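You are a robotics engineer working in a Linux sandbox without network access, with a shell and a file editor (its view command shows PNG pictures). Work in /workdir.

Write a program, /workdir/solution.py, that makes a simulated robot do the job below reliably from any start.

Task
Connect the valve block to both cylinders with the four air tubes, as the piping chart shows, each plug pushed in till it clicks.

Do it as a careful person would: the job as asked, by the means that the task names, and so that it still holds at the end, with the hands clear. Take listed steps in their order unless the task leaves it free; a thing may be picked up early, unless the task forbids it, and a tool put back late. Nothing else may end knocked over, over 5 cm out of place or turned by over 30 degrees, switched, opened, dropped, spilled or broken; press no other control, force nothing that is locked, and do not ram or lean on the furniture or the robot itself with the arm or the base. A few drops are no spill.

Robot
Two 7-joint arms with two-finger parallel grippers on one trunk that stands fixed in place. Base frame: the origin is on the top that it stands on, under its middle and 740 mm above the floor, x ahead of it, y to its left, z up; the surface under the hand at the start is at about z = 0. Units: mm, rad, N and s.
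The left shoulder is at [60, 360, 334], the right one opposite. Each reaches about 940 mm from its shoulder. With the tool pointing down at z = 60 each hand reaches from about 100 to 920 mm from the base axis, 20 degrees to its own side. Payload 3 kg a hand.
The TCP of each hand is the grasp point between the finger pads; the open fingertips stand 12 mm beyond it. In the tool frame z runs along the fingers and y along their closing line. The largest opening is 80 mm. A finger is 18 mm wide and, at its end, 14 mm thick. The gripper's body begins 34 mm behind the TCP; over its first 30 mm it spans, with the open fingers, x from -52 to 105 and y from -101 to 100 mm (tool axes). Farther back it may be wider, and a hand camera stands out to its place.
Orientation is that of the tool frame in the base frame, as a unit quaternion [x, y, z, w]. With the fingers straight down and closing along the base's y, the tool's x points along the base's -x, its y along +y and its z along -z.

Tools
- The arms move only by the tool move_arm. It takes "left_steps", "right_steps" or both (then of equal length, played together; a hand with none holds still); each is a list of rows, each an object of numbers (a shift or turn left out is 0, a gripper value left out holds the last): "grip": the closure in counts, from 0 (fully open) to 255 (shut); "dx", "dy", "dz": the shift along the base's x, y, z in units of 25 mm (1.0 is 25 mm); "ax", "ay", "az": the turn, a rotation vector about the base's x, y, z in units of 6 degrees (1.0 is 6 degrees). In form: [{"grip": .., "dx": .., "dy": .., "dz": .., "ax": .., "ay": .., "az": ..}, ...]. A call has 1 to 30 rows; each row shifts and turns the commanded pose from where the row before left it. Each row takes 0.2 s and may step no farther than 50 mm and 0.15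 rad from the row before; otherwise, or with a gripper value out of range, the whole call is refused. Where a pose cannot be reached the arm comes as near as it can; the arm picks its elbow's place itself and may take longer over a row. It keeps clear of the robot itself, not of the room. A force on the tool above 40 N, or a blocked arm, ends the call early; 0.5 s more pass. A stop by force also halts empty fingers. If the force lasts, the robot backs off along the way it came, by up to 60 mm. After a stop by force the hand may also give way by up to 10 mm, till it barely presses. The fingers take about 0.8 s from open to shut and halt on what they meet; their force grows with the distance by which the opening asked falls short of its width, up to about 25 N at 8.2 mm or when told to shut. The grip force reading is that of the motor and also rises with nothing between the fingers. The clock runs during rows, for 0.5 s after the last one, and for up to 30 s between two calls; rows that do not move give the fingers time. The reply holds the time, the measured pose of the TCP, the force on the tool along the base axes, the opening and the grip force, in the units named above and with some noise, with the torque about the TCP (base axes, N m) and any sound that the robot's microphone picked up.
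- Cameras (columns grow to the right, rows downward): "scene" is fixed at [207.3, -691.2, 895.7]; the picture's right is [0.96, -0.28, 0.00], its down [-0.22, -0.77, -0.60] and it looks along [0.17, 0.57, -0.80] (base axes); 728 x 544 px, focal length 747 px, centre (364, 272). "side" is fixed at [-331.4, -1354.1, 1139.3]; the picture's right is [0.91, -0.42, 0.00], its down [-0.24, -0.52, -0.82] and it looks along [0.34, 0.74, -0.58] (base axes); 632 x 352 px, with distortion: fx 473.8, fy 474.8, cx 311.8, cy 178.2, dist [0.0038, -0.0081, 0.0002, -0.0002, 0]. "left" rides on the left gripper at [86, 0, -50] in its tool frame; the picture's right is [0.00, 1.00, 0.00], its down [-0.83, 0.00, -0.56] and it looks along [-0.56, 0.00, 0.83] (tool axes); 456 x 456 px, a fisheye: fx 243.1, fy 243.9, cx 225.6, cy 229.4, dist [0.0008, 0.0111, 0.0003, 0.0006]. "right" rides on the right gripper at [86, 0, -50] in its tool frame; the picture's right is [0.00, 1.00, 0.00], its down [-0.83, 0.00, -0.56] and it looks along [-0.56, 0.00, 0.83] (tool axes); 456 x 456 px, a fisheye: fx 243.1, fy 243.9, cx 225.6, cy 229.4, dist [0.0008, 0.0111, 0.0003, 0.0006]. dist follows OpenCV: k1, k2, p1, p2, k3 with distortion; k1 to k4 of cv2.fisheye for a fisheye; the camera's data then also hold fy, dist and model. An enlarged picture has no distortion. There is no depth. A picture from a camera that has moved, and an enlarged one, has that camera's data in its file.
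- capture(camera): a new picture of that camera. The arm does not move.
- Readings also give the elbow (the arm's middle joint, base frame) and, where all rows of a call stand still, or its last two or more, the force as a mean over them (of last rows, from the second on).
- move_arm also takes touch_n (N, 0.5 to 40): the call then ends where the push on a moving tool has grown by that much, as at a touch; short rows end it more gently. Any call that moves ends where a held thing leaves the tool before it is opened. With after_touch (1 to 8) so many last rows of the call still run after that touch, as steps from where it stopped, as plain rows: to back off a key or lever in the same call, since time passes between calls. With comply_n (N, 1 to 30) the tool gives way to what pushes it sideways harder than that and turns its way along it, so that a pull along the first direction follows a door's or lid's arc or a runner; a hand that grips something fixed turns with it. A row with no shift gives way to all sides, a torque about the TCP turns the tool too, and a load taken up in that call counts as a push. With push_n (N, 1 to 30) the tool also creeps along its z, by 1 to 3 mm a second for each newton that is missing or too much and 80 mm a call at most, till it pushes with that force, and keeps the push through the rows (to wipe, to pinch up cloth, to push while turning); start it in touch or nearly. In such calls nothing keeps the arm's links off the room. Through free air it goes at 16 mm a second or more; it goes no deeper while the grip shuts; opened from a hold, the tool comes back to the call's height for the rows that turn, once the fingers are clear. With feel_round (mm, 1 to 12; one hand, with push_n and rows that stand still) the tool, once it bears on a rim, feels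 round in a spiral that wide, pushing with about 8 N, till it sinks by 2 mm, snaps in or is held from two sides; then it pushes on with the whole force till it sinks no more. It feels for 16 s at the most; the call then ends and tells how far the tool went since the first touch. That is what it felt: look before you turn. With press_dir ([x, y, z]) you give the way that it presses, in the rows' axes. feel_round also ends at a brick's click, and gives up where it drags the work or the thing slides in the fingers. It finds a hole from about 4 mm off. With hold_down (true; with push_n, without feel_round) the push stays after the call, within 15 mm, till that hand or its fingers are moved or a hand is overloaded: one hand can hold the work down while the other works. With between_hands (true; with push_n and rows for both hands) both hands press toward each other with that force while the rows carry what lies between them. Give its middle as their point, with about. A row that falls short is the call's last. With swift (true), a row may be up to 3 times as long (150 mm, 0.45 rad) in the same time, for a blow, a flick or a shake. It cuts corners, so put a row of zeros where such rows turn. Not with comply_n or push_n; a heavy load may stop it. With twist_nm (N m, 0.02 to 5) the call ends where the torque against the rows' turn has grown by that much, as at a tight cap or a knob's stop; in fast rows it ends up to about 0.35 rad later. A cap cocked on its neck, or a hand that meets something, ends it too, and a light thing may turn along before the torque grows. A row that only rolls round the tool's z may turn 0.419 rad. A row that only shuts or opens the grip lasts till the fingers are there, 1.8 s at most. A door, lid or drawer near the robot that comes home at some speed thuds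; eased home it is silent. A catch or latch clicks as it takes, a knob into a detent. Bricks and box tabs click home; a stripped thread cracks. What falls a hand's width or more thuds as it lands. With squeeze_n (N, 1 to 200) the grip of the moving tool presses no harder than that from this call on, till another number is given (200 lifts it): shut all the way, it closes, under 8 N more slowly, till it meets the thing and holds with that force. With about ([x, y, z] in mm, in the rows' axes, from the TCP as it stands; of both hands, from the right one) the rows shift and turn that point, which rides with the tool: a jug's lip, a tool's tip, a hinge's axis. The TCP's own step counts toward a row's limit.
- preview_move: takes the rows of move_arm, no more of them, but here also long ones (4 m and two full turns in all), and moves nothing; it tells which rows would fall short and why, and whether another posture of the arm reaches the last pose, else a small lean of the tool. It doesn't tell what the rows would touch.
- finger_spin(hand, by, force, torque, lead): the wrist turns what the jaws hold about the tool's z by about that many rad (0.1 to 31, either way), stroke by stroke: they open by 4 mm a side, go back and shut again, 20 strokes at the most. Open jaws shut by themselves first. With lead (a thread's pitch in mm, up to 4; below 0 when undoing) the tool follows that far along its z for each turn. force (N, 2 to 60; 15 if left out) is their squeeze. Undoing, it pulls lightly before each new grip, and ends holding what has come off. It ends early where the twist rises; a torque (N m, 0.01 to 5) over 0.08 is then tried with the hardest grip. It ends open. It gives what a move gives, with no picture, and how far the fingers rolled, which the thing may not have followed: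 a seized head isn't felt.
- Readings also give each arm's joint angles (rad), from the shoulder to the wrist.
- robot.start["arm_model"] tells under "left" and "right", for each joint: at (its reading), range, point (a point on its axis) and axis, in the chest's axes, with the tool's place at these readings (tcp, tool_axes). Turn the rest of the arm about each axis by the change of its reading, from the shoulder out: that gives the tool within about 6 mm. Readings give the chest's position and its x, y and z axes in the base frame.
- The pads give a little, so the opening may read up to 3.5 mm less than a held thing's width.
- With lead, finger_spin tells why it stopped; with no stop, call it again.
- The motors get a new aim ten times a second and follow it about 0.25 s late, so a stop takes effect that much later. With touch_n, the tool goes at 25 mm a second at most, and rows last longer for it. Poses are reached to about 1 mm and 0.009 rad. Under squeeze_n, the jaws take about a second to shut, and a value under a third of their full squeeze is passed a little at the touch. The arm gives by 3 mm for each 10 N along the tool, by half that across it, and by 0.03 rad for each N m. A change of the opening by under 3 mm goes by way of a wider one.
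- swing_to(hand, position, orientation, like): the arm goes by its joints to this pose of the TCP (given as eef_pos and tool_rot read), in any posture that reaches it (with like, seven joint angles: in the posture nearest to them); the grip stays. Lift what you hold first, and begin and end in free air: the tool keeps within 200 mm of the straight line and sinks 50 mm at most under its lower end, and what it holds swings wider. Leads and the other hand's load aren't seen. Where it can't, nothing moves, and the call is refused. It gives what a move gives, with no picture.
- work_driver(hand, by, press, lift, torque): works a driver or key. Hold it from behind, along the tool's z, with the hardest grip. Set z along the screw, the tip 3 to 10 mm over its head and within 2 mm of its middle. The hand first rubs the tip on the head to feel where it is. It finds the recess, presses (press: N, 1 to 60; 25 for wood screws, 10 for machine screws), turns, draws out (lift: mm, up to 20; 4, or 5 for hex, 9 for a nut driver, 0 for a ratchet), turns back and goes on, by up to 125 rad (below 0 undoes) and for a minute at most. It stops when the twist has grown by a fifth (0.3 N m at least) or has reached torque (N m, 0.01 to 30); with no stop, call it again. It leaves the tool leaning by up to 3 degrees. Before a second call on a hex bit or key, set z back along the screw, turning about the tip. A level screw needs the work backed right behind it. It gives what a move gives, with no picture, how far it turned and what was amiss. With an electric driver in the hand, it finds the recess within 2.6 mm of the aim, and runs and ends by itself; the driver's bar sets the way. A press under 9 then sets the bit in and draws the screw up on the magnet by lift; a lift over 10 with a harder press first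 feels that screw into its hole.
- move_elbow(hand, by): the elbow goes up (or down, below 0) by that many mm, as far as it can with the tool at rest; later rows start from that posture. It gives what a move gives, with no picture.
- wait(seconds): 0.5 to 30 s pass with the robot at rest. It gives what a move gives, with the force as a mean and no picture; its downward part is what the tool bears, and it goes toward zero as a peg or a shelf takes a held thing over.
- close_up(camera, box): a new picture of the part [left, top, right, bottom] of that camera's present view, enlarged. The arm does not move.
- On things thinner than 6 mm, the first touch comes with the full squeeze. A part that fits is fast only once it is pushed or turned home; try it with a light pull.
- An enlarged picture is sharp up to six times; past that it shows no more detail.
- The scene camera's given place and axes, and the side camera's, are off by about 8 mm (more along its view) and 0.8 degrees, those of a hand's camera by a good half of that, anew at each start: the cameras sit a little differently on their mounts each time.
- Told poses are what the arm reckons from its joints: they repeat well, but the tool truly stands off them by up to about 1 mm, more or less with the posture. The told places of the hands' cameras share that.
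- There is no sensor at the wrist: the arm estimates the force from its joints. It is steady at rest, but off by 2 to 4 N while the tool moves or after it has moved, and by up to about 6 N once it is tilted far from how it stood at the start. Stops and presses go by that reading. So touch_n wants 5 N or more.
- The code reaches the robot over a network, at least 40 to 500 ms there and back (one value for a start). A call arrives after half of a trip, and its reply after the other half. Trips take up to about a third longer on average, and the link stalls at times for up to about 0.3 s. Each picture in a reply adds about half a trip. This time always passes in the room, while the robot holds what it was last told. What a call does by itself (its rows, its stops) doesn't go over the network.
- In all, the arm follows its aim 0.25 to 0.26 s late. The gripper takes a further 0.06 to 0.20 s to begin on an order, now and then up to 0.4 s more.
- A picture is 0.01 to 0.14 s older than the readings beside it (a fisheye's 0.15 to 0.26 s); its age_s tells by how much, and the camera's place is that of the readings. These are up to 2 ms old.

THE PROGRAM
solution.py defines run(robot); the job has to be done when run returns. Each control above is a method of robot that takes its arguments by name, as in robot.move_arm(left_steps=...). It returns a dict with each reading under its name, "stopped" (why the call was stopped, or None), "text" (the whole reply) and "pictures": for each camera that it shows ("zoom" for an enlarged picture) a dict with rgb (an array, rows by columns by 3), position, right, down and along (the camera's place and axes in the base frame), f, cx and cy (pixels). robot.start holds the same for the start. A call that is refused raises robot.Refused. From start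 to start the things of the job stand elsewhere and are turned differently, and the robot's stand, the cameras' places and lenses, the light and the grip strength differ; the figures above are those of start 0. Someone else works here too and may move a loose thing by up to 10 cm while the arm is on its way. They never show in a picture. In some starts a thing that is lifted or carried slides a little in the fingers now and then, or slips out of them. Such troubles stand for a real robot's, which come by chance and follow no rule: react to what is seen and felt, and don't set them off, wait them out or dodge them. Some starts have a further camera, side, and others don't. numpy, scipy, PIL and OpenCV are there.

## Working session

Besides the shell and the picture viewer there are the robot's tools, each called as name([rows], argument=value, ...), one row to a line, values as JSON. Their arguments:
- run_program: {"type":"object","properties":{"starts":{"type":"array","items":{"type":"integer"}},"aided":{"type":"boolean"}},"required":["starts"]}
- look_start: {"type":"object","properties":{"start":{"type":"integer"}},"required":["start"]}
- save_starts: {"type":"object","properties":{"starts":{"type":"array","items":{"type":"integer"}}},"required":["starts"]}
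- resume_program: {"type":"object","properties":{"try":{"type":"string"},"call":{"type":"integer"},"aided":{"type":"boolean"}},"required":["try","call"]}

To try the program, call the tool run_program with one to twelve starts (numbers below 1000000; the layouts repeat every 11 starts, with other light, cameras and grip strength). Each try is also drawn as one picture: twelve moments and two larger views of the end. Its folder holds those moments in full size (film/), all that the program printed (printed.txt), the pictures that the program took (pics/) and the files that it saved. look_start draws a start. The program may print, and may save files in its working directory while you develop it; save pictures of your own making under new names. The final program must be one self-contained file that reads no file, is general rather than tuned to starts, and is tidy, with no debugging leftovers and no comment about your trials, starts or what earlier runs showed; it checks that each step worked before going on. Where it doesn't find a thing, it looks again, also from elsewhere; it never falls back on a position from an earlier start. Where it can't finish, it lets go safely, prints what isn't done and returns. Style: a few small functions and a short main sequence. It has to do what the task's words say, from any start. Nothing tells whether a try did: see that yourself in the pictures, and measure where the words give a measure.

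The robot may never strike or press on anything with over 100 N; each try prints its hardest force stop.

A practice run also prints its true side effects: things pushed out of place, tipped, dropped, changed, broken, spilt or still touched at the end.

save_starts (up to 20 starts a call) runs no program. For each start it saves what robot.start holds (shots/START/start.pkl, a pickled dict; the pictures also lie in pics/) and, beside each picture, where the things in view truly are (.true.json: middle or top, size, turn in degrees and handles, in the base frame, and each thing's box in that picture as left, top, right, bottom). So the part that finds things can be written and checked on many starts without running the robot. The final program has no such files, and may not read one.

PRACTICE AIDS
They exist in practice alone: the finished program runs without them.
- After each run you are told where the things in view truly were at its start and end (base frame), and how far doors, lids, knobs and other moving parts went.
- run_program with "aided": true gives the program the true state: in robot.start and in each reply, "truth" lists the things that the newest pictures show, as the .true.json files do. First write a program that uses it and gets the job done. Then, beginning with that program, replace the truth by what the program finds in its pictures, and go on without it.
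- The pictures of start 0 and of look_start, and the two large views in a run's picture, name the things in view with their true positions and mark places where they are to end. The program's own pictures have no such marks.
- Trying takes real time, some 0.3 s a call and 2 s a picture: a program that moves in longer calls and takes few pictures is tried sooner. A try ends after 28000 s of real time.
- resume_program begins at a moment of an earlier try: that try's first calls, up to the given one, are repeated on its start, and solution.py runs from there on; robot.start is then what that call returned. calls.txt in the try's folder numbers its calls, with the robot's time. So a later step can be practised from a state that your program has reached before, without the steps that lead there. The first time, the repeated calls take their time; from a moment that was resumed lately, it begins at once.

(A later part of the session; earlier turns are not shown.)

```bash
cd /workdir && ls && cat lg.sh && cat build.sh && wc -l src/* && cat v/ep_r.txt | tail -40; ps aux | grep -c episode
```

```text
__pycache__
build.sh
dev
ep.sh
lg.sh
mont.py
pics
runs
shots
solution.py
src
start0
v
#!/bin/bash
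# lg.sh RUN start... : compact log (no survey lines)
R=$1; shift
for s in "$@"; do echo "== $s"; grep -v " #[0-9]" runs/${R}_start$s/log.txt | grep -v "inhand\| block \|regrip.*True" | sed 's/  */ /g; s/\[ /[/g; s/, /,/g; s/^ *\([0-9]*\)\.[0-9]/\1/; s/stopped in row//; s/the force on the tool changed.*/touch/; s/hand would fall short://' | cut -c1-${W:-140}; done
#!/bin/bash
# build.sh [final|dev|lite|exp FILE] [MAXN]
cd /workdir
cat src/*.py > solution.py
if [ "$1" = exp ]; then cat dev/dbg.py $2 >> solution.py
elif [ "$1" != final ]; then echo "INHAND=$([ "$1" = lite ] && echo False || echo True); MAXN=${2:-26}" >> solution.py; cat dev/dbg.py dev/wrap.py >> solution.py; fi
python -m py_compile solution.py
   40 src/a_head.py
  131 src/b_cam.py
  190 src/c_map.py
  121 src/d_arm.py
  188 src/e_grip.py
  228 src/f_plan.py
  310 src/g_act.py
 1208 total
r 100 L1 ok 15 rrkSFSvFkrSFrSF 142s cpu 6
r 101 L2 ok 27 rrkrSFxxxxxxxxxxxxvrkSFSFSF 360s cpu 28
r 102 L3 ok 17 rkrrSFSFxrrrSFrSF 378s cpu 10
r 103 L4 ok 13 rvkSFkSFrSFSF 155s cpu 7
r 104 L5 ok 36 rrkrrSFrSFxxxxxxxxxxxxxxxxxvkvkrSFSF 287s cpu 27
r 105 L6 ok 16 rrrkrSFSvFrSFrSF 226s cpu 12
r 106 L7 ok 13 rSFrrrrSFSFSF 150s cpu 6
r 107 L8 ok 14 rkrrvSFSFxSFSF 104s cpu 6
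r 108 L9 ok 19 rrrrSFSFxxvrvr!rSFSF 190s cpu 10
r 109 L10 ok 11 rkSFSFrSFSF 93s cpu 4
r 110 L0 ok 11 rrSFSFSbFSF 60s cpu 4
r 111 L1 ok 14 rrkrkvSFSFSFSF 123s cpu 9
r 112 L2 ok 12 rrkrSFSFSFSF 106s cpu 6
r 113 L3 ok 14 rrrvSFSFuvrSFSF 83s cpu 6
r 114 L4 ok 38 rrkrkSFxxxxxxxxxxxxvkrxxxr!SvFrSrxvrFSF 196s cpu 28
r 115 L5 ok 14 vrkrrSFrSFSFSF 81s cpu 9
r 116 L6 ok 18 rkrkrrSvFrSFvSFrSF 150s cpu 13
r 117 L7 ok 12 r!SFkSFrrSFSF 100s cpu 4
r 118 L8 ok 13 rrkrSFrSFSFSF 108s cpu 6
3
```

```bash
cd /workdir && W=170 ./lg.sh 031 3005 | head -150
```

```text
== 3005
49 RELAY 2 c1.3 plug 0 [62,-202,16,-120,20] -> (60,-196,-93) (80,175,86)
103 RELAY 2 c1.8 tube 4 [198,-235,16,-101,20] -> (100,-196,-86) (79,175,93)
174 SLIDE 0 c1.4 rake 5 [294,153,16,180,-38] -> (293,-179,-69) (178,194,104)
198 RELAY 0 c2.8 plug 0 [174,204,16,97,20] -> (80,196,93) (104,-175,-86)
214 aim [-4.1 -3. 0. 0.9 0. ]
241 lower short 9.0 [79.2 207.5 19.7 93.9 20. ]
269 START 0 c0.3 plug 0 [152,-172,16,-82,20] SI -> (183,53,70)
306 press snap [-19.7 -195.6 52.1] [-13.5 4.5 -0.5] op 14.7 
333 SLIDE 3 c1.3 shove -4 [140,79,16,2,-38] -> (196,48,72)
347 FINISH 3 c0.0 plug 0 [197,57,16,64,20] 1B ->
377 press snap [-18.8 19.1 54.6] [-16.1 -2.9 1. ] op 14.5 
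403 START 2 c7.8 plug 0 [49,-177,16,-100,20] SO -> (139,121,83)
412 aim [-1.9 -4.2 0. 1.3 0. ]
417 lower short 6.7 [47.5 -181.5 15.7 -98.5 20. ]
417 take failed op 21.6 z 22.4
417 FAILED [46.5 -181.8 22.4 -98.6 20.2] 21.6
427 RELAY 2 c9.7 tube 6 [62,-142,13,-97,0] -> (140,-196,-84) (105,174,95)
448 lower short 5.6 [60.7 -141.8 13.3 -96.9 0. ]
448 take failed op 14.7 z 18.9
448 FAILED [61.3 -141.6 18.9 -96.6 0.2] 14.7
476 SLIDE 0 c2.9 shove 8 [54,109,16,2,-38] -> (58,-198,-112) (193,178,75)
511 RELAY 1 c4.0 plug 0 [110,-190,16,-114,20] -> (140,-196,-80) (80,171,99)
569 SLIDE 0 c2.6 shove -4 [209,224,16,2,-38] -> (62,-148,-116) (253,198,62)
577 lower short 3.1 [208.7 223.5 16.3 1.8 -38. ]
584 RELAY 1 c4.3 plug 0 [191,193,16,82,20] -> (120,196,87) (105,-175,-92)
599 aim [-4.4 -2.5 0. 2.7 0. ]
634 unreachable right 22 [221. 100. 16. 73. 20.] [139. 101. 20. 78. 20.] right  row 28 (row 28: joint 1,2 at its end (1 is at the shoulder); short by 34.0 mm and 0.0 rad;
634 RELAY 0 c4.4 tube 14 [216,84,13,76,0] -> (120,196,83) (79,-173,-96)
696 START 3 c6.2 plug 0 [74,-184,16,-100,20] SO -> (184,125,70)
735 press snap [-17.2 -123.1 52.9] [-9.4 2.1 0.2] op 14.7 
763 FINISH 3 c0.0 plug 0 [182,119,16,70,20] 1A ->
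787 press snap [-16.9 59.5 53.4] [-9.7 -2.7 -1.4] op 13.0 
811 START 1 c1.9 plug 0 [137,-200,16,-82,20] 2B -> (197,188,66)
849 press snap [-18.8 -59.2 53.1] [-16.5 1.8 -2.1] op 14.7 
874 FINISH 3 c0.0 plug 0 [189,183,16,69,20] CI ->
881 aim [1. 6.3 0. -1.2 0. ]
899 press None [-19.1 195.4 54.3] [-12.1 -6.5 3.4] op 14.7 
907 press snap [-44.7 197.8 53.1] [-22.5 -3.7 -0.4] op 5.0 
929 START 1 c0.0 plug 0 [104,-165,16,-93,20] 2A -> (70,200,103)
967 press snap [-18. -19. 53.7] [-17. 0.5 -1.6] op 14.7 
992 FINISH 3 c0.0 plug 0 [79,220,16,102,20] CO ->
1021 press snap [-19.3 123.4 54.2] [-16.4 -4.3 2.6] op 14.7 
1038 END plugged 8 real 1853 cpu 166
```

```bash
cd /workdir && cat src/a_head.py src/b_cam.py src/c_map.py
```

```text
"""Connect the valve block to both cylinders with the four air tubes."""
import functools
import heapq
import itertools
import re
from collections import namedtuple

import cv2
import numpy as np
from scipy.ndimage import map_coordinates
from scipy.optimize import least_squares
from scipy.spatial.distance import cdist
from scipy.spatial.transform import Rotation

# The piping chart, in an order in which each tube's free plug comes to lie clear of the loops before it.
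CHART = [("black", "STOPPER IN", "1B"), ("blue", "STOPPER OUT", "1A"),
         ("black", "2B", "CLAMP IN"), ("blue", "2A", "CLAMP OUT")]
PARTNER = {a: b for _, *pair in CHART for a, b in (pair, pair[::-1])}
COLOUR = {port: colour for colour, *pair in CHART for port in pair}
# Each port's place along the block's face (mm, to the left).
PORTS = {"CLAMP IN": 196, "CLAMP OUT": 124, "1A": 60, "1B": 20, "2A": -20, "2B": -60,
         "STOPPER OUT": -124, "STOPPER IN": -196}
PORT_HEIGHT = 45.0
UP = np.array([0.0, 0.0, 1.0])


def heading(yaw):
    """Level unit vector(s) at an angle in degrees."""
    a = np.radians(yaw)
    return np.stack([np.cos(a), np.sin(a), np.zeros_like(a)], -1)


def bearing(v):
    return np.degrees(np.arctan2(v[..., 1], v[..., 0]))


def wrap(angle):
    return (angle + 180) % 360 - 180


# ---------------------------------------------------------------- cameras and the block

class View:
    """A picture and its camera, corrected by the error of its mount (shift, turn)."""

    def __init__(self, picture, mount=np.zeros(6)):
        self.picture = picture
        axes = np.array([picture[k] for k in ("right", "down", "along")], float)
        self.position = np.asarray(picture["position"], float) + mount[:3] @ axes
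        self.axes = Rotation.from_rotvec(mount[3:]).as_matrix() @ axes

    def pixel(self, points):
        p = self.picture
        c = (points - self.position) @ self.axes.T
        if p.get("model") == "fisheye":
            r = np.maximum(np.hypot(c[..., 0], c[..., 1]), 1e-9)
            a = np.arctan2(r, c[..., 2])
            scale = a * np.polyval([*p["dist"][::-1], 1], a * a) / r
        else:
            scale = 1 / np.maximum(c[..., 2], 1e-3)
        return np.stack([p["cx"] + p["f"] * c[..., 0] * scale,
                         p["cy"] + p.get("fy", p["f"]) * c[..., 1] * scale], -1)

    def sample(self, points):
        """Colours at a grid of points, and how far inside the picture each one lies."""
        uv = self.pixel(points).astype(np.float32)
        rgb = np.asarray(self.picture["rgb"], np.float32)
        size = np.array(rgb.shape[1::-1]) - 1
        inside = np.minimum(uv, size - uv).min(-1)
        colours = cv2.remap(rgb, uv[..., 0], uv[..., 1], cv2.INTER_LINEAR,
                            borderMode=cv2.BORDER_REPLICATE)
        return colours + 4, inside

    def onto(self, points, z):
        """Where the lines of sight through these points meet the height z."""
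        rays = points - self.position
        return self.position + rays * (z - self.position[2]) / rays[..., 2:]


class Block:
    """The face with the eight ports: the middle of their row, and the way into them."""

    def __init__(self, pose):
        self.pose = np.array(pose, float)
        self.middle, self.yaw = self.pose[:3], self.pose[3]
        self.inward, self.left = heading(self.yaw), heading(self.yaw + 90)

    def port(self, name):
        return self.middle + PORTS[name] * self.left

    def collar(self, name):
        """Where the collar of a plug that is home in this port ends."""
        return self.port(name) - 33 * self.inward

    def local(self, points):
        """Depth behind the face, place along it and height over the table."""
        d = points - self.middle
        return np.stack([d @ self.inward, d @ self.left, d[..., 2] + PORT_HEIGHT], -1)


def grid(xs, ys, z):
    return np.stack(np.broadcast_arrays(xs[:, None], ys[None, :], float(z)), -1)


def blur(image, sigma):
    return cv2.GaussianBlur(image, (0, 0), sigma)


def blueness(rgb):
    return np.log(rgb[..., 2] / rgb[..., 0])


def radius_map(half, step=1.0):
    span = np.arange(-half, half + step / 2, step)
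    return np.hypot(*np.meshgrid(span, span))


def find_block(view):
    """The pose at which all eight ports fall on blue spots, or None."""
    xs, ys = np.arange(150.0, 560), np.arange(-600.0, 600)
    blue = blur(blueness(view.sample(grid(xs, ys, PORT_HEIGHT))[0]), 3)
    around = cv2.dilate(blue, (np.abs(radius_map(17) - 16) < 1).astype(np.uint8))
    spots = cv2.dilate(np.clip(blue - around, 0, 0.2), np.ones((5, 5)))
    best, pose = 0.7, None
    for yaw in np.arange(-30, 30.5, 0.5):
        shifts = [np.round(-s * heading(yaw + 90)[:2]).astype(int) for s in PORTS.values()]
        total = blur(sum(np.roll(spots, shift, (0, 1)) for shift in shifts), 1.5)
        i, j = np.unravel_index(total.argmax(), total.shape)
        if total[i, j] > best:
            best, pose = total[i, j], [xs[i], ys[j], PORT_HEIGHT, yaw]
    return pose and Block(pose)


def find_ring(view, block, name, reach):
    """The pixel at the middle of a port's blue ring, or None where it isn't seen."""
    step = 0.4
    span = np.arange(-12 - reach, 12 + reach + step / 2, step)
    patch = block.port(name) + span[:, None, None] * UP + span[None, :, None] * block.left
    rgb, inside = view.sample(patch)
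    ring = blur((np.abs(radius_map(12, step) - 6) < 2.6).astype(np.float32), 1.2 / step)
    match = cv2.matchTemplate(blur(blueness(rgb), 1), ring, cv2.TM_CCOEFF_NORMED)
    i, j = np.unravel_index(match.argmax(), match.shape)
    if inside.min() < 0 or match[i, j] < 0.7 or min(i, j) == 0 or max(i, j) == len(match) - 1:
        return None
    weight = np.maximum(match - 0.93 * match[i, j], 0)
    middle = len(ring) // 2
    centres = patch[middle:middle + len(match), middle:middle + len(match)]
    return view.pixel((centres * weight[..., None]).sum((0, 1)) / weight.sum())


def calibrate(pictures, block):
    """Fit the block's pose and the camera's mount to the rings seen from several sides."""
    mount = np.zeros(6)
    for reach in (14, 4):
        seen = [(p, name, find_ring(View(p, mount), block, name, reach))
                for p in pictures for name in PORTS]
        seen = [s for s in seen if s[2] is not None]
        if len(seen) < 14:
            return None

        def misfit(x):
            pixels = [View(p, x[4:]).pixel(Block(x[:4]).port(n)) - uv for p, n, uv in seen]
            return np.r_[np.ravel(pixels) / 0.4, x[4:7] / 5, x[7:] / 0.012, (x[2] - PORT_HEIGHT) / 0.5]

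        x = least_squares(misfit, np.r_[block.pose, mount], loss="soft_l1", x_scale="jac").x
        block, mount = Block(x[:4]), x[4:]
    if np.median(np.abs(misfit(x))) > 2:
        return None
    return block, mount


# ---------------------------------------------------------------- plugs and tubes

TUBE_LENGTH = 372.0     # between the collars
STRIDE = 4.0            # step in following a tube
LAST = 46               # a tube is kept as the points 0 to LAST
SHARE = np.linspace(0, 1, LAST + 1)


def ramp(value, low, high):
    return np.clip((value - low) / (high - low), 0, 1)


class Map:
    """What lies at height z, seen from above, at one pixel a millimetre."""

    def __init__(self, views, block, z, low, high):
        self.eye, self.low, self.z = views[0], np.array(low, float), z
        self.points = grid(np.arange(low[0], high[0]), np.arange(low[1], high[1]), z)
        tone = np.zeros(self.points.shape[:2] + (2,), np.float32)
        best = np.zeros(tone.shape[:2])
        for view in views:
            rgb, inside = view.sample(self.points)
            part = np.stack([np.log(rgb.mean(-1)), blueness(rgb)], -1)
            warm = (inside > 0) & (part[..., 1] < np.percentile(part[inside > 0, 1], 50))
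            tone[inside > best] = (part - np.median(part[warm], 0))[inside > best]
            best = np.maximum(best, inside)
        self.seen = best > 0
        place = block.local(self.points)
        self.open = (place[..., 0] < -7) | (np.abs(place[..., 1]) > 255)
        table = (self.seen & (np.abs(blur(tone[..., 1], 2)) < 0.15)).astype(np.float32)
        tone -= blur(tone * table[..., None], 20) / (blur(table, 20)[..., None] + 0.02)
        light, blue = np.moveaxis(blur(tone, 0.8), -1, 0)
        self.layers = {"brass": ramp(-blue, 0.2, 0.4), "blue": ramp(blue, 0.6, 1.0),
                       "filled": np.maximum(ramp(blue, 0.06, 0.24), ramp(-light, 0.5, 0.8))}
        self.layers["black"] = (ramp(-light, 0.2, 0.5) * ramp(blue, 0.0, 0.15)
                                * (1 - self.layers["blue"]))
        self.layers["filled"][~self.seen] = 1

    def at(self, layer, points):
        return map_coordinates(self.layers[layer], np.moveaxis(points[..., :2] - self.low, -1, 0),
                               order=1, mode="nearest")

    def plug_score(self, colour, rear, yaw):
        """How well a plug fits whose collar ends at rear and whose tip points along yaw."""
        along, across = heading(yaw)[..., None, :], heading(yaw + 90)[..., None, :]

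        def mean(layer, ahead, aside):
            s, t = np.array(list(itertools.product(ahead, aside))).T[..., None]
            return self.at(layer, rear[..., None, :] + s * along + t * across).mean(-1)

        def flanks(layer, ahead, aside):
            a, b = mean(layer, ahead, [aside]), mean(layer, ahead, [-aside])
            return 0.7 * np.minimum(a, b) + 0.3 * np.maximum(a, b)

        collar = mean(colour, (2, 6, 10), (-4.5, -1.5, 1.5, 4.5))
        body = mean("filled", (16, 22, 28), (-4.5, 0, 4.5))
        neck = mean(colour, (-4, -9, -14), (-1.5, 1.5)) - flanks(colour, (-3, -6, -9), 5.5)
        stem = mean("filled", (36, 41), (0,)) - flanks("filled", (38, 43, 48), 7)
        metal = 1 - mean(colour, (15, 19, 24), (-3, 0, 3))
        alone = 1 - flanks("filled", (6, 16, 26), 11)
        return collar * body * (0.3 * neck + 0.15 * stem + 0.35 * metal + 0.2 * alone)

    def refine(self, colour, rear, yaw):
        for step in (2, 1, 0.4):
            moves = np.array(list(itertools.product((-2, -1, 0, 1, 2), repeat=3))) * step
            rears, yaws = rear + moves * [1, 1, 0], yaw + 2 * moves[:, 2]
            scores = self.plug_score(colour, rears, yaws)
            weight = np.maximum(scores - scores.max() + 0.02, 0)
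            rear, yaw = np.average(rears, 0, weight), np.average(yaws, 0, weight)
        return End(rear, yaw, scores.max())

    def plugs(self, colour, allowed):
        """The likeliest loose plugs of one colour, best first."""
        cores = blur(self.layers[colour], 3)
        peaks = (cores > 0.55) & (cores > cv2.dilate(cores, np.ones((9, 9))) - 0.04) & allowed
        middles = self.points[::2, ::2][peaks[::2, ::2]][:, None]
        yaws = np.arange(0.0, 360, 10) + np.zeros(middles.shape[:1] + (1,))
        rears = middles - 6 * heading(yaws)
        scores = self.plug_score(colour, rears, yaws)
        found = []
        while len(found) < 10 and scores.size and scores.max() > 0.2:
            best = np.unravel_index(scores.argmax(), scores.shape)
            found.append(self.refine(colour, rears[best], yaws[best]))
            scores[(np.linalg.norm(rears - found[-1].rear, axis=-1) < 14)
                   & (np.abs(wrap(yaws - found[-1].yaw)) < 75)] = 0
            scores[best] = 0
        return found

    def trace(self, colour, start, ends):
        """Follow a tube from one end. Gives {end reached or None: (cost, points)}."""
        turns = np.array([0, -3, 3, -7, 7, -13, 13.0])
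        place, yaw, cost = start.rear[None], np.array([start.yaw + 180.0]), np.zeros(1)
        history, arrivals = [], {}

        def arrive(end, costs):
            i = costs.argmin()
            if costs[i] < arrivals.get(end, (1e3,))[0]:
                arrivals[end] = costs[i], len(history), i

        for n in range(1, int(1.2 * TUBE_LENGTH / STRIDE)):
            parent = np.repeat(np.arange(len(yaw)), len(turns))
            turn = np.tile(turns, len(yaw))
            yaw = yaw[parent] + turn
            place = place[parent] + STRIDE * heading(yaw - turn / 2)
            cost = cost[parent] + (turn / 9) ** 2 + self.at("off " + colour, place)
            order = np.argsort(cost)
            cell = np.round(np.c_[place[order, :2] / 1.5, yaw[order] % 360 / 6]) @ [1e6, 1e2, 1]
            keep = order[np.sort(np.unique(cell, return_index=True)[1])[:1200]]
            place, yaw, cost = place[keep], yaw[keep], cost[keep]
            history.append((place, parent[keep]))
            for end in [None, *ends] if n * STRIDE > 0.8 * TUBE_LENGTH else []:
                raised = sum(bool(e and e.port) for e in (start, end))
                length = ((n * STRIDE - TUBE_LENGTH * (1 + 0.045 * raised)) / (9 + 4 * raised)) ** 2
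                if end is None:
                    arrive(None, cost + 20 * length)
                elif end is not start:
                    miss = np.linalg.norm(place - end.rear, axis=-1)
                    arrive(end, cost + length + (miss / 3) ** 2 + (wrap(yaw - end.yaw) / 15) ** 2)
        paths = {}
        for end, (total, n, i) in arrivals.items():
            points = []
            for places, parents in history[:n][::-1]:
                points.append(places[i])
                i = parents[i]
            paths[end] = total, np.array([start.rear, *points[::-1]])
        return paths


class End:
    """A tube's plug: where its collar ends, the way it points, and the port that it is in."""

    def __init__(self, rear, yaw, score=1.0, port=None):
        self.rear, self.yaw, self.score, self.port = rear, wrap(yaw), score, port


class Tube:
    """A tube's middle line from its first end to its second, a loose one first. A hidden end is None.

    The doubt tells by how many mm each end of a tube that is only foreseen may lie elsewhere.
    """

    def __init__(self, ends, points, eye=None, doubt=(0, 0)):
        if ends[0] and ends[0].port:
            ends, points = ends[::-1], points[::-1]
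        self.ends, self.doubt = ends, np.interp(SHARE, [0, 1], doubt)
        self.ports = [e.port for e in ends if e and e.port]
        along = np.linspace(0, 1, len(points))
        self.points = np.stack([np.interp(SHARE, along, c) for c in points.T], -1)
        heights = (3 + 0 * SHARE, 24 - 21 * np.cos(np.pi * ramp(SHARE, 0.15, 1)),
                   PORT_HEIGHT - 10 * np.sin(np.pi * SHARE))[len(self.ports)]
        if eye:
            self.points = eye.onto(self.points, heights[:, None])
        self.points[:, 2] = heights
        balls = [np.c_[self.points, 3 + 0 * SHARE, self.doubt]]
        for end, spread in zip(ends, doubt):
            if end:
                middles = end.rear + np.outer([6, 13, 20, 26, 38, 45], heading(end.yaw))
                balls.append(np.c_[middles, [7, 8, 8, 8, 3, 3], [spread] * 6])
        if len(self.ports) == 2:
            inside = (self.points + self.points[::-1])[:LAST // 2 - 3:2] / 2
            balls.append(np.c_[inside, [(15, 0)] * len(inside)])
        self.balls = np.concatenate(balls)      # x, y, z, radius and doubt; they also fill a loop


def find_tubes(table, block, colour, plugged):
    """The two tubes of one colour that together explain the map best."""
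    bulky = cv2.morphologyEx(table.layers["filled"] * table.open, cv2.MORPH_OPEN, np.ones((31, 31)))
    own = blur(table.layers[colour] * (1 - bulky) * table.open, 1)
    table.layers["off " + colour] = (1 - own) * (3 - 2.2 * table.layers["filled"]) + 2 * ~table.open
    fixed = [End(table.eye.onto(block.collar(p), table.z), block.yaw, port=p) for p in plugged]
    ends = fixed + [e for e in table.plugs(colour, table.open & (bulky < 0.7))
                    if all(np.linalg.norm(e.rear - f.rear) > 16 for f in fixed)]
    options = []
    for start in ends:
        for end, (cost, points) in table.trace(colour, start, ends).items():
            gain = sum(200 if e.port else 60 * (e.score - 0.15) for e in (start, end) if e)
            options.append((cost - gain, [start, end], points))

    def joint_cost(pair):
        (cost_a, ends_a, a), (cost_b, ends_b, b) = pair
        return cost_a + cost_b + 1.5 * (cdist(a, b).min(1) < 3).sum()

    pairs = [(a, b) for a, b in itertools.combinations(options, 2)
             if not any(e and e in b[1] for e in a[1])]
    best = min(pairs, key=joint_cost) if pairs else sorted(options, key=lambda o: o[0])[:1]
    for end in fixed:
        end.rear = block.collar(end.port)
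    return [Tube(ends, points, table.eye) for cost, ends, points in best if cost < 40]
```

```bash
cd /workdir && cat src/d_arm.py src/e_grip.py
```

```text
# ---------------------------------------------------------------- moving an arm

DOWN = Rotation.from_quat([0, 1, 0, 0])
LOOK = np.array([210.0, 0, 320, 0, -15])
# Postures (joint angles, the same for either arm) that keep the wrist bent and the elbow off the body.
OVER_THE_MIDDLE = [1.0, -0.1, 0.1, 2.3, 0, 1.0, 1.1]
REACHING_ACROSS = [0.7, 0.5, 0.7, 2.2, -1.5, 0.4, 1.1]
FOLDED_BACK = [2.4, 0.3, -1.0, 2.8, 2.0, 0.3, -1.6]


def pose(point, yaw, pitch):
    """A tool pose. The fingers lean by pitch toward yaw; the camera is on the other side."""
    return np.array([*point, yaw, pitch], float)


def raised(p, z):
    return np.array([p[0], p[1], z, p[3], p[4]])


def within_turn(yaw, side):
    """The same direction, counted the way that the left (1) or right (-1) wrist turns to it."""
    return wrap(yaw + 80 * side) - 80 * side


def attitude(p):
    return Rotation.from_euler("yz", [-p[4], p[3]], degrees=True) * DOWN


def row(shift=(0, 0, 0), turn=(0, 0, 0)):
    values = [*np.divide(shift, 25), *np.divide(turn, np.radians(6))]
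    return dict(zip(("dx", "dy", "dz", "ax", "ay", "az"), map(float, values)))


class Arm:
    def __init__(self, robot, side):
        self.robot, self.side, self.name = robot, side, "left" if side > 0 else "right"
        self.reply, self.sounds = robot.start, ""
        self.mount, self.block = np.zeros(6), None

    def call(self, control, **arguments):
        """Use one of the robot's controls. A refused call counts as one that stopped at once."""
        try:
            reply = getattr(self.robot, control)(**arguments)
        except self.robot.Refused:
            return {**self.reply, "stopped": "refused", "text": ""}
        self.sounds += str(reply.get("heard") or "")
        return reply

    def heard(self, sound):
        """Whether this sound has come since it was last asked for."""
        came, self.sounds = sound in self.sounds, self.sounds.replace(sound, "")
        return came

    def read(self, key):
        return np.array(self.reply[f"{self.name}_{key}"], float)

    def pose(self):
        turn = Rotation.from_quat(self.read("tool_rot"))
        yaw = within_turn(bearing(turn.apply([0, 1, 0])) - 90, self.side)
        lean = turn.apply([0, 0, 1])
        return pose(self.read("eef_pos"), yaw, np.degrees(np.arctan2(lean @ heading(yaw), -lean[2])))

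    def legs(self, poses, step, turn_step):
        """For each of these poses, the rows that lead to it from the one before."""
        at, turned = self.pose(), Rotation.from_quat(self.read("tool_rot"))
        legs = []
        for goal in poses:
            d = goal - at
            n = int(max(np.linalg.norm(d[:3]) / step, np.linalg.norm(d[3:]) / turn_step)) + 1
            turns = [turned] + [attitude(p) for p in np.linspace(at, goal, n + 1)[1:]]
            legs.append([row(d[:3] / n, (b * a.inv()).as_rotvec()) for a, b in zip(turns, turns[1:])])
            at, turned = goal, turns[-1]
        return legs

    def play(self, rows, **options):
        self.reply = self.call("move_arm", **{self.name + "_steps": rows}, **options)

    def go(self, *poses, step=40, **options):
        """Move through poses, as near to each as the arm can. Gives the reason for an early stop, or None."""
        legs = self.legs(poses, step, min(8, 2 + step / 5))
        rows = sum(legs, []) + [row()]
        for played in range(0, len(rows), 30):
            self.play(rows[played:played + 30], **options)
            short = re.search(r"out of reach.*?row (\d+)", self.reply["text"])
            if self.reply["stopped"]:
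                return self.reply["stopped"]
            if short:
                later = poses[np.searchsorted(np.cumsum([*map(len, legs)]), played + int(short[1])) + 1:]
                return self.go(*later, step=step, **options) if later else None
        return None

    def grip(self, opening):
        self.play([{"grip": int(round(255 * (1 - opening / 80)))}])
        return float(self.read("opening"))

    def can_reach(self, *poses):
        choices = (sum(self.legs(poses, step, step / 3), []) for step in (60, 90, 135, 200, 2000))
        rows = next(rows for rows in choices if len(rows) <= 30)
        return "every row is in reach" in self.call("preview_move", **{self.name + "_steps": rows})["text"]

    def drop_elbow(self):
        self.reply = self.call("move_elbow", hand=self.name, by=-60)

    def take_posture(self, p, joints):
        self.reply = self.call("swing_to", hand=self.name, position=p[:3].tolist(),
                               orientation=attitude(p).as_quat().tolist(), like=joints)

    def to_lookout(self):
        """Go to where the camera sees the whole table."""
        self.go(LOOK)
        self.take_posture(LOOK, OVER_THE_MIDDLE)

    def park(self):
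        self.go(raised(self.pose(), 450), pose([380, 380 * self.side, 600], 0, 0))

    def view(self, box=None):
        if box is None:
            return View(self.call("capture", camera=self.name)["pictures"][self.name], self.mount)
        return View(self.call("close_up", camera=self.name, box=box)["pictures"]["zoom"], self.mount)


# ---------------------------------------------------------------- holds and ways

PITCH = 20.0            # lean of the fingers on a plug, which keeps the hand off the valves
ON_PLUG = 11.5          # how far ahead of the collar's end a plug is gripped
OPENING = {"plug": 22, "tube": 14}
NEVER = 50.0            # the cost of what can't be done; a move costs about 1
HAND = np.array([(x, y, z) for y in np.linspace(-102, 102, 13)
                 for x, z in ((-20, -34), (20, -34), (-30, -60), (30, -60))]
                + [(x, y * side, z) for side in (-1, 1) for x, y, z in
                   ((-52, 16, -42), (-31, 16, -42), (72, 12, -44), (105, 12, -44), (105, 12, -80),
                    (-12, 30, -22), (12, 30, -22), (-9, 16, 12), (9, 16, 12))])
# The holds that every tube offers: a row for each end, by kind, steps from that end, and pitch.
KIND, STEPS, LEAN = (np.array([column, column]) for column in zip(
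    ("plug", 0, PITCH), ("plug", 0, 0),
    *[("tube", i, pitch) for i in range(2, LAST // 2, 2) for pitch in (PITCH, 0)],
    *[(kind, i, -38) for i in (-4, -2, 1, 3, 5, 8, 11, 14) for kind in ("rake", "shove")]))
SLIDING = LEAN < 0      # shut fingers rake a tube away from the block, or shove it toward the block
AT = np.clip([STEPS[0], LAST - STEPS[1]], 0, LAST)
OVERHANG = STEPS * TUBE_LENGTH / LAST


def on_table(point, yaw, pitch):
    """The pose(s) over a point at which the fingertips just clear the table."""
    lean = np.radians(np.abs(pitch))
    height = 12 * np.cos(lean) + 9 * np.sin(lean) + 1.3
    return np.stack([point[..., 0], point[..., 1], height, yaw, pitch], -1)


def at_port(block, port, gap, grip):
    """The pose, this far from the face, that lines up a plug which was taken with this grip."""
    return pose(block.port(port) - gap * block.inward + (grip[2] - 7) * UP, block.yaw, grip[4])


def arm_for(poses):
    """The left arm (1) works with the fingers turned to the right, and the right arm (-1) to the left."""
    return np.where(poses[..., 3] < 0, 1, -1)


def hand_points(poses, points):
    ahead, lean = heading(poses[..., 3]), np.radians(poses[..., 4:])
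    axes = [-np.cos(lean) * ahead - np.sin(lean) * UP, heading(poses[..., 3] + 90),
            np.sin(lean) * ahead - np.cos(lean) * UP]
    return poses[..., None, :3] + np.asarray(points, float) @ np.stack(axes, -2)


def reach_margin(poses):
    """Roughly how far (mm) low poses stay inside the room that the robot's own body leaves."""
    sides = arm_for(poses)
    points = hand_points(poses, [(0, y, -70) for y in range(-80, 81, 40)]
                         + [(58, 0, -70), (0, 0, -120), (0, 0, -197)])
    points = points[..., 0] + 1j * points[..., 1] * sides[..., None]
    hand, flange, wrist = points[..., :-2], points[..., -2], points[..., -1]
    return np.min([abs(hand + 11).min(-1) - 86, abs(wrist + 80) - 175,
                   abs(hand - (60 - 360j)).min(-1) - 147, abs(wrist - (60 - 360j)) - 190,
                   abs(flange - (60 + 360j)) - 290], 0)


def grips_on(tube, block):
    """The poses of a tube's holds, and which of them exist."""
    points = tube.points[AT]
    toward_end = tube.points[np.maximum(AT - 2, 0)] - tube.points[np.minimum(AT + 2, LAST)]
    yaws = wrap(bearing(toward_end) + [[0], [180]])
    exist, on_plug = OVERHANG < 200 - 100 * len(tube.ports), STEPS[0] <= 0
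    for k, end in enumerate(tube.ends):
        if end and not end.port:
            beyond = np.where(SLIDING[k], -OVERHANG[k], ON_PLUG)[on_plug]
            points[k, on_plug], yaws[k, on_plug] = end.rear + np.outer(beyond, heading(end.yaw)), end.yaw
        else:
            exist[k] &= ~on_plug & (end is None)
    depth, rake = block.local(points)[..., 0], KIND == "rake"
    behind = np.where(rake, 1, -1) * np.interp(STEPS, [0, 3], [17, 8]) * SLIDING
    exist &= depth + behind < np.where(rake, -13, -115 + 100 * ~SLIDING)
    yaws[SLIDING] = block.yaw + (np.where(points[..., 1] > 0, 1, -1) * np.where(rake, 180, 2))[SLIDING]
    return on_table(points + behind[..., None] * block.inward, yaws, LEAN), exist


def finger_room(kind, grips, balls):
    """How far (mm) the fingers stay, at each grip, from each of these balls."""
    plug, tube = kind[:, None] == "plug", kind[:, None] == "tube"
    ahead, aside = (way @ balls[:, :3].T - (way * grips[:, :3]).sum(1, keepdims=True)
                    for way in (heading(grips[:, 3]), heading(grips[:, 3] + 90)))
    high = balls[:, 2] > 16
    behind = np.where(plug | tube, -10, 4 - balls[:, 3] * 1.5) - 0.8 * high * grips[:, 4:] - ahead
    front = np.where(plug | tube, 13, 35 * high)
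    width = 14 + plug * OPENING["plug"] / 2 + tube * OPENING["tube"] / 2
    room = np.maximum(np.maximum(behind, ahead - front), abs(aside) - width)
    before_plug = np.maximum(np.maximum(behind, ahead - 33), abs(aside) - 4)
    return np.where(plug, np.minimum(room, before_plug), room) - balls[:, 3] - 6 * high


def stroke_end(start, block):
    """Where the stroke of the shut fingers ends that begins with this pose."""
    ahead = heading(start[3])
    length = max(40, -(block.local(start[:3])[0] + 135) * (ahead @ block.inward))
    return on_table(start[:3] + length * ahead, start[3], -25)


def way_to(grip):
    return [pose([max(grip[0], 190), grip[1], 200], *grip[3:]), raised(grip, 130)]


def way_up(low, top, side):
    """The way on which a tube's long tail leaves the table with little sliding. Reversed, it lands."""
    way = [raised(low, 110)]
    for share, height in ((0.05, 0.25), (0.22, 0.44), (0.47, 0.61), (0.73, 0.74), (1, 0.85), (1, 1)):
        p = raised(low + share * (top - low), max(110, height * top[2]))
        p[0] = max(p[0], np.interp(p[2], [200, 280, 340], [168, 140, 95]))
        p[1] = side * min(side * p[1], np.interp(p[2], [200, 280, 390], [40, 70, 160]))
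        if p[2] > 230 and side * p[3] < -45:
            p[1] = side * max(side * p[1], -160 - max(p[0] - 170, 0))
        way.append(p)
    return way


def way_over(grip, tail, far_from, far_to, put):
    """Lift a loose tube till its tail hangs free, and lay it down again from its far plug on."""
    side = arm_for(grip)
    lift = np.clip((grip[:2] + far_from[:2]) / 2, [170, -130], [230, 130])
    behind, aim = 0.3 * tail - 48, far_to.rear + [20 if put[2] > PORT_HEIGHT else -12, 0, 0]
    least = np.degrees(np.arccos(max((aim[0] - 100) / behind, -0.55))) if aim[0] < 100 else 0
    yaw = np.sign(far_to.yaw) * max(abs(far_to.yaw), least)
    land = aim - behind * heading(yaw)
    up = way_up(grip, pose([*lift, tail + 30], *grip[3:]), side)
    down = way_up(put, pose([*land[:2], tail + 30], within_turn(yaw + 180, side), put[4]), side)
    return up + down[-1:] * 4 + down[::-1] + [put]


def way_across(grip, put, height):
    """Carry the free end of a tube that is fast in a port."""
    return [raised(grip, height), pose([max(grip[0], 175), grip[1], height], *grip[3:]),
            pose([max(put[0], 175), put[1], height], *put[3:]), raised(put, height), put]


# ---------------------------------------------------------------- how tubes will lie

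def laid(points, doubt, port=None):
    """A tube along these points, its second end loose or in a port."""
    ends = [End(points[i] * [1, 1, 0] + 7 * UP, bearing(points[i] - points[j]))
            for i, j in ((0, 1), (LAST, LAST - 1))]
    if port:
        ends[1] = End(points[LAST], ends[1].yaw, port=port)
    return Tube(ends, points, doubt=doubt)


def straight(side, near, far):
    """A tube as an arm lays it across the table, with its ends this far ahead of the robot."""
    along = heading(side * np.degrees(np.arccos((far - near) / TUBE_LENGTH)))
    return laid([near, -196 * side, 0] + np.outer(SHARE, along) * TUBE_LENGTH, (3, 18))


def bent(block, port, load):
    """The curve of a tube that is fast in a port, held by its free plug's friction on the table."""
    angles, bend = [0.0], 0.0
    for _ in range(LAST - 1):
        bend += load * np.sin(angles[-1] - np.radians(97)) / LAST
        angles.append(angles[-1] + bend / LAST)
    turns = np.degrees(np.array(angles[::-1]) - angles[-1]) * np.sign(PORTS[port] - PORTS[PARTNER[port]])
    steps = np.r_[[0 * UP], heading(block.yaw + 180 + turns) * TUBE_LENGTH / LAST]
    return laid((block.collar(port) + steps.cumsum(0))[::-1], (18, 0), port)


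def looped(block, port):
    """Roughly the loop that a tube makes from a port to its partner."""
    a, b = block.collar(port), block.collar(PARTNER[port])
    angle = np.pi * SHARE[:, None]
    depth = (186 - 0.29 * np.linalg.norm(b - a)) * np.abs(np.sin(angle)) ** 0.7
    points = (a + b) / 2 + (a - b) / 2 * np.cos(angle) * (1 + 0.4 * np.sin(angle)) - depth * block.inward
    return Tube([End(a, block.yaw, port=port), End(b, block.yaw, port=PARTNER[port])], points)


def swept(tube, start, stop):
    """A tube after a stroke of the shut fingers. If they meet it, it swings about its farther end."""
    way, offsets = heading(start[3]), tube.balls[:, :3] - start[:3]
    ahead, length = offsets @ way, (stop - start)[:3] @ way
    met = (ahead > 0) & (ahead < length + 3) & (abs(offsets @ np.cross(UP, way)) < 14 + tube.balls[:, 3])
    if len(tube.ports) == 2 or not met.any():
        return tube
    to_ends = cdist(tube.points[[0, LAST]], tube.balls[met, :3]).min(1)
    end = 0 if tube.ports else to_ends.argmin()
    slid = max(length - ahead[met].min() + np.interp(to_ends[end], [60, 190], [10, -25]), 0)
    reach = np.linalg.norm(tube.points - tube.points[0 if end else LAST], axis=1)
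    return laid(tube.points + np.outer(reach / reach.max(), slid * way), np.roll((8, 2), end), *tube.ports)


LANES = [straight(side, near, far) for side in (1, -1) for far in (80, 105, 130, 195)
         for near in (60, 80, 100, 120, 140, 160, 200)]
```

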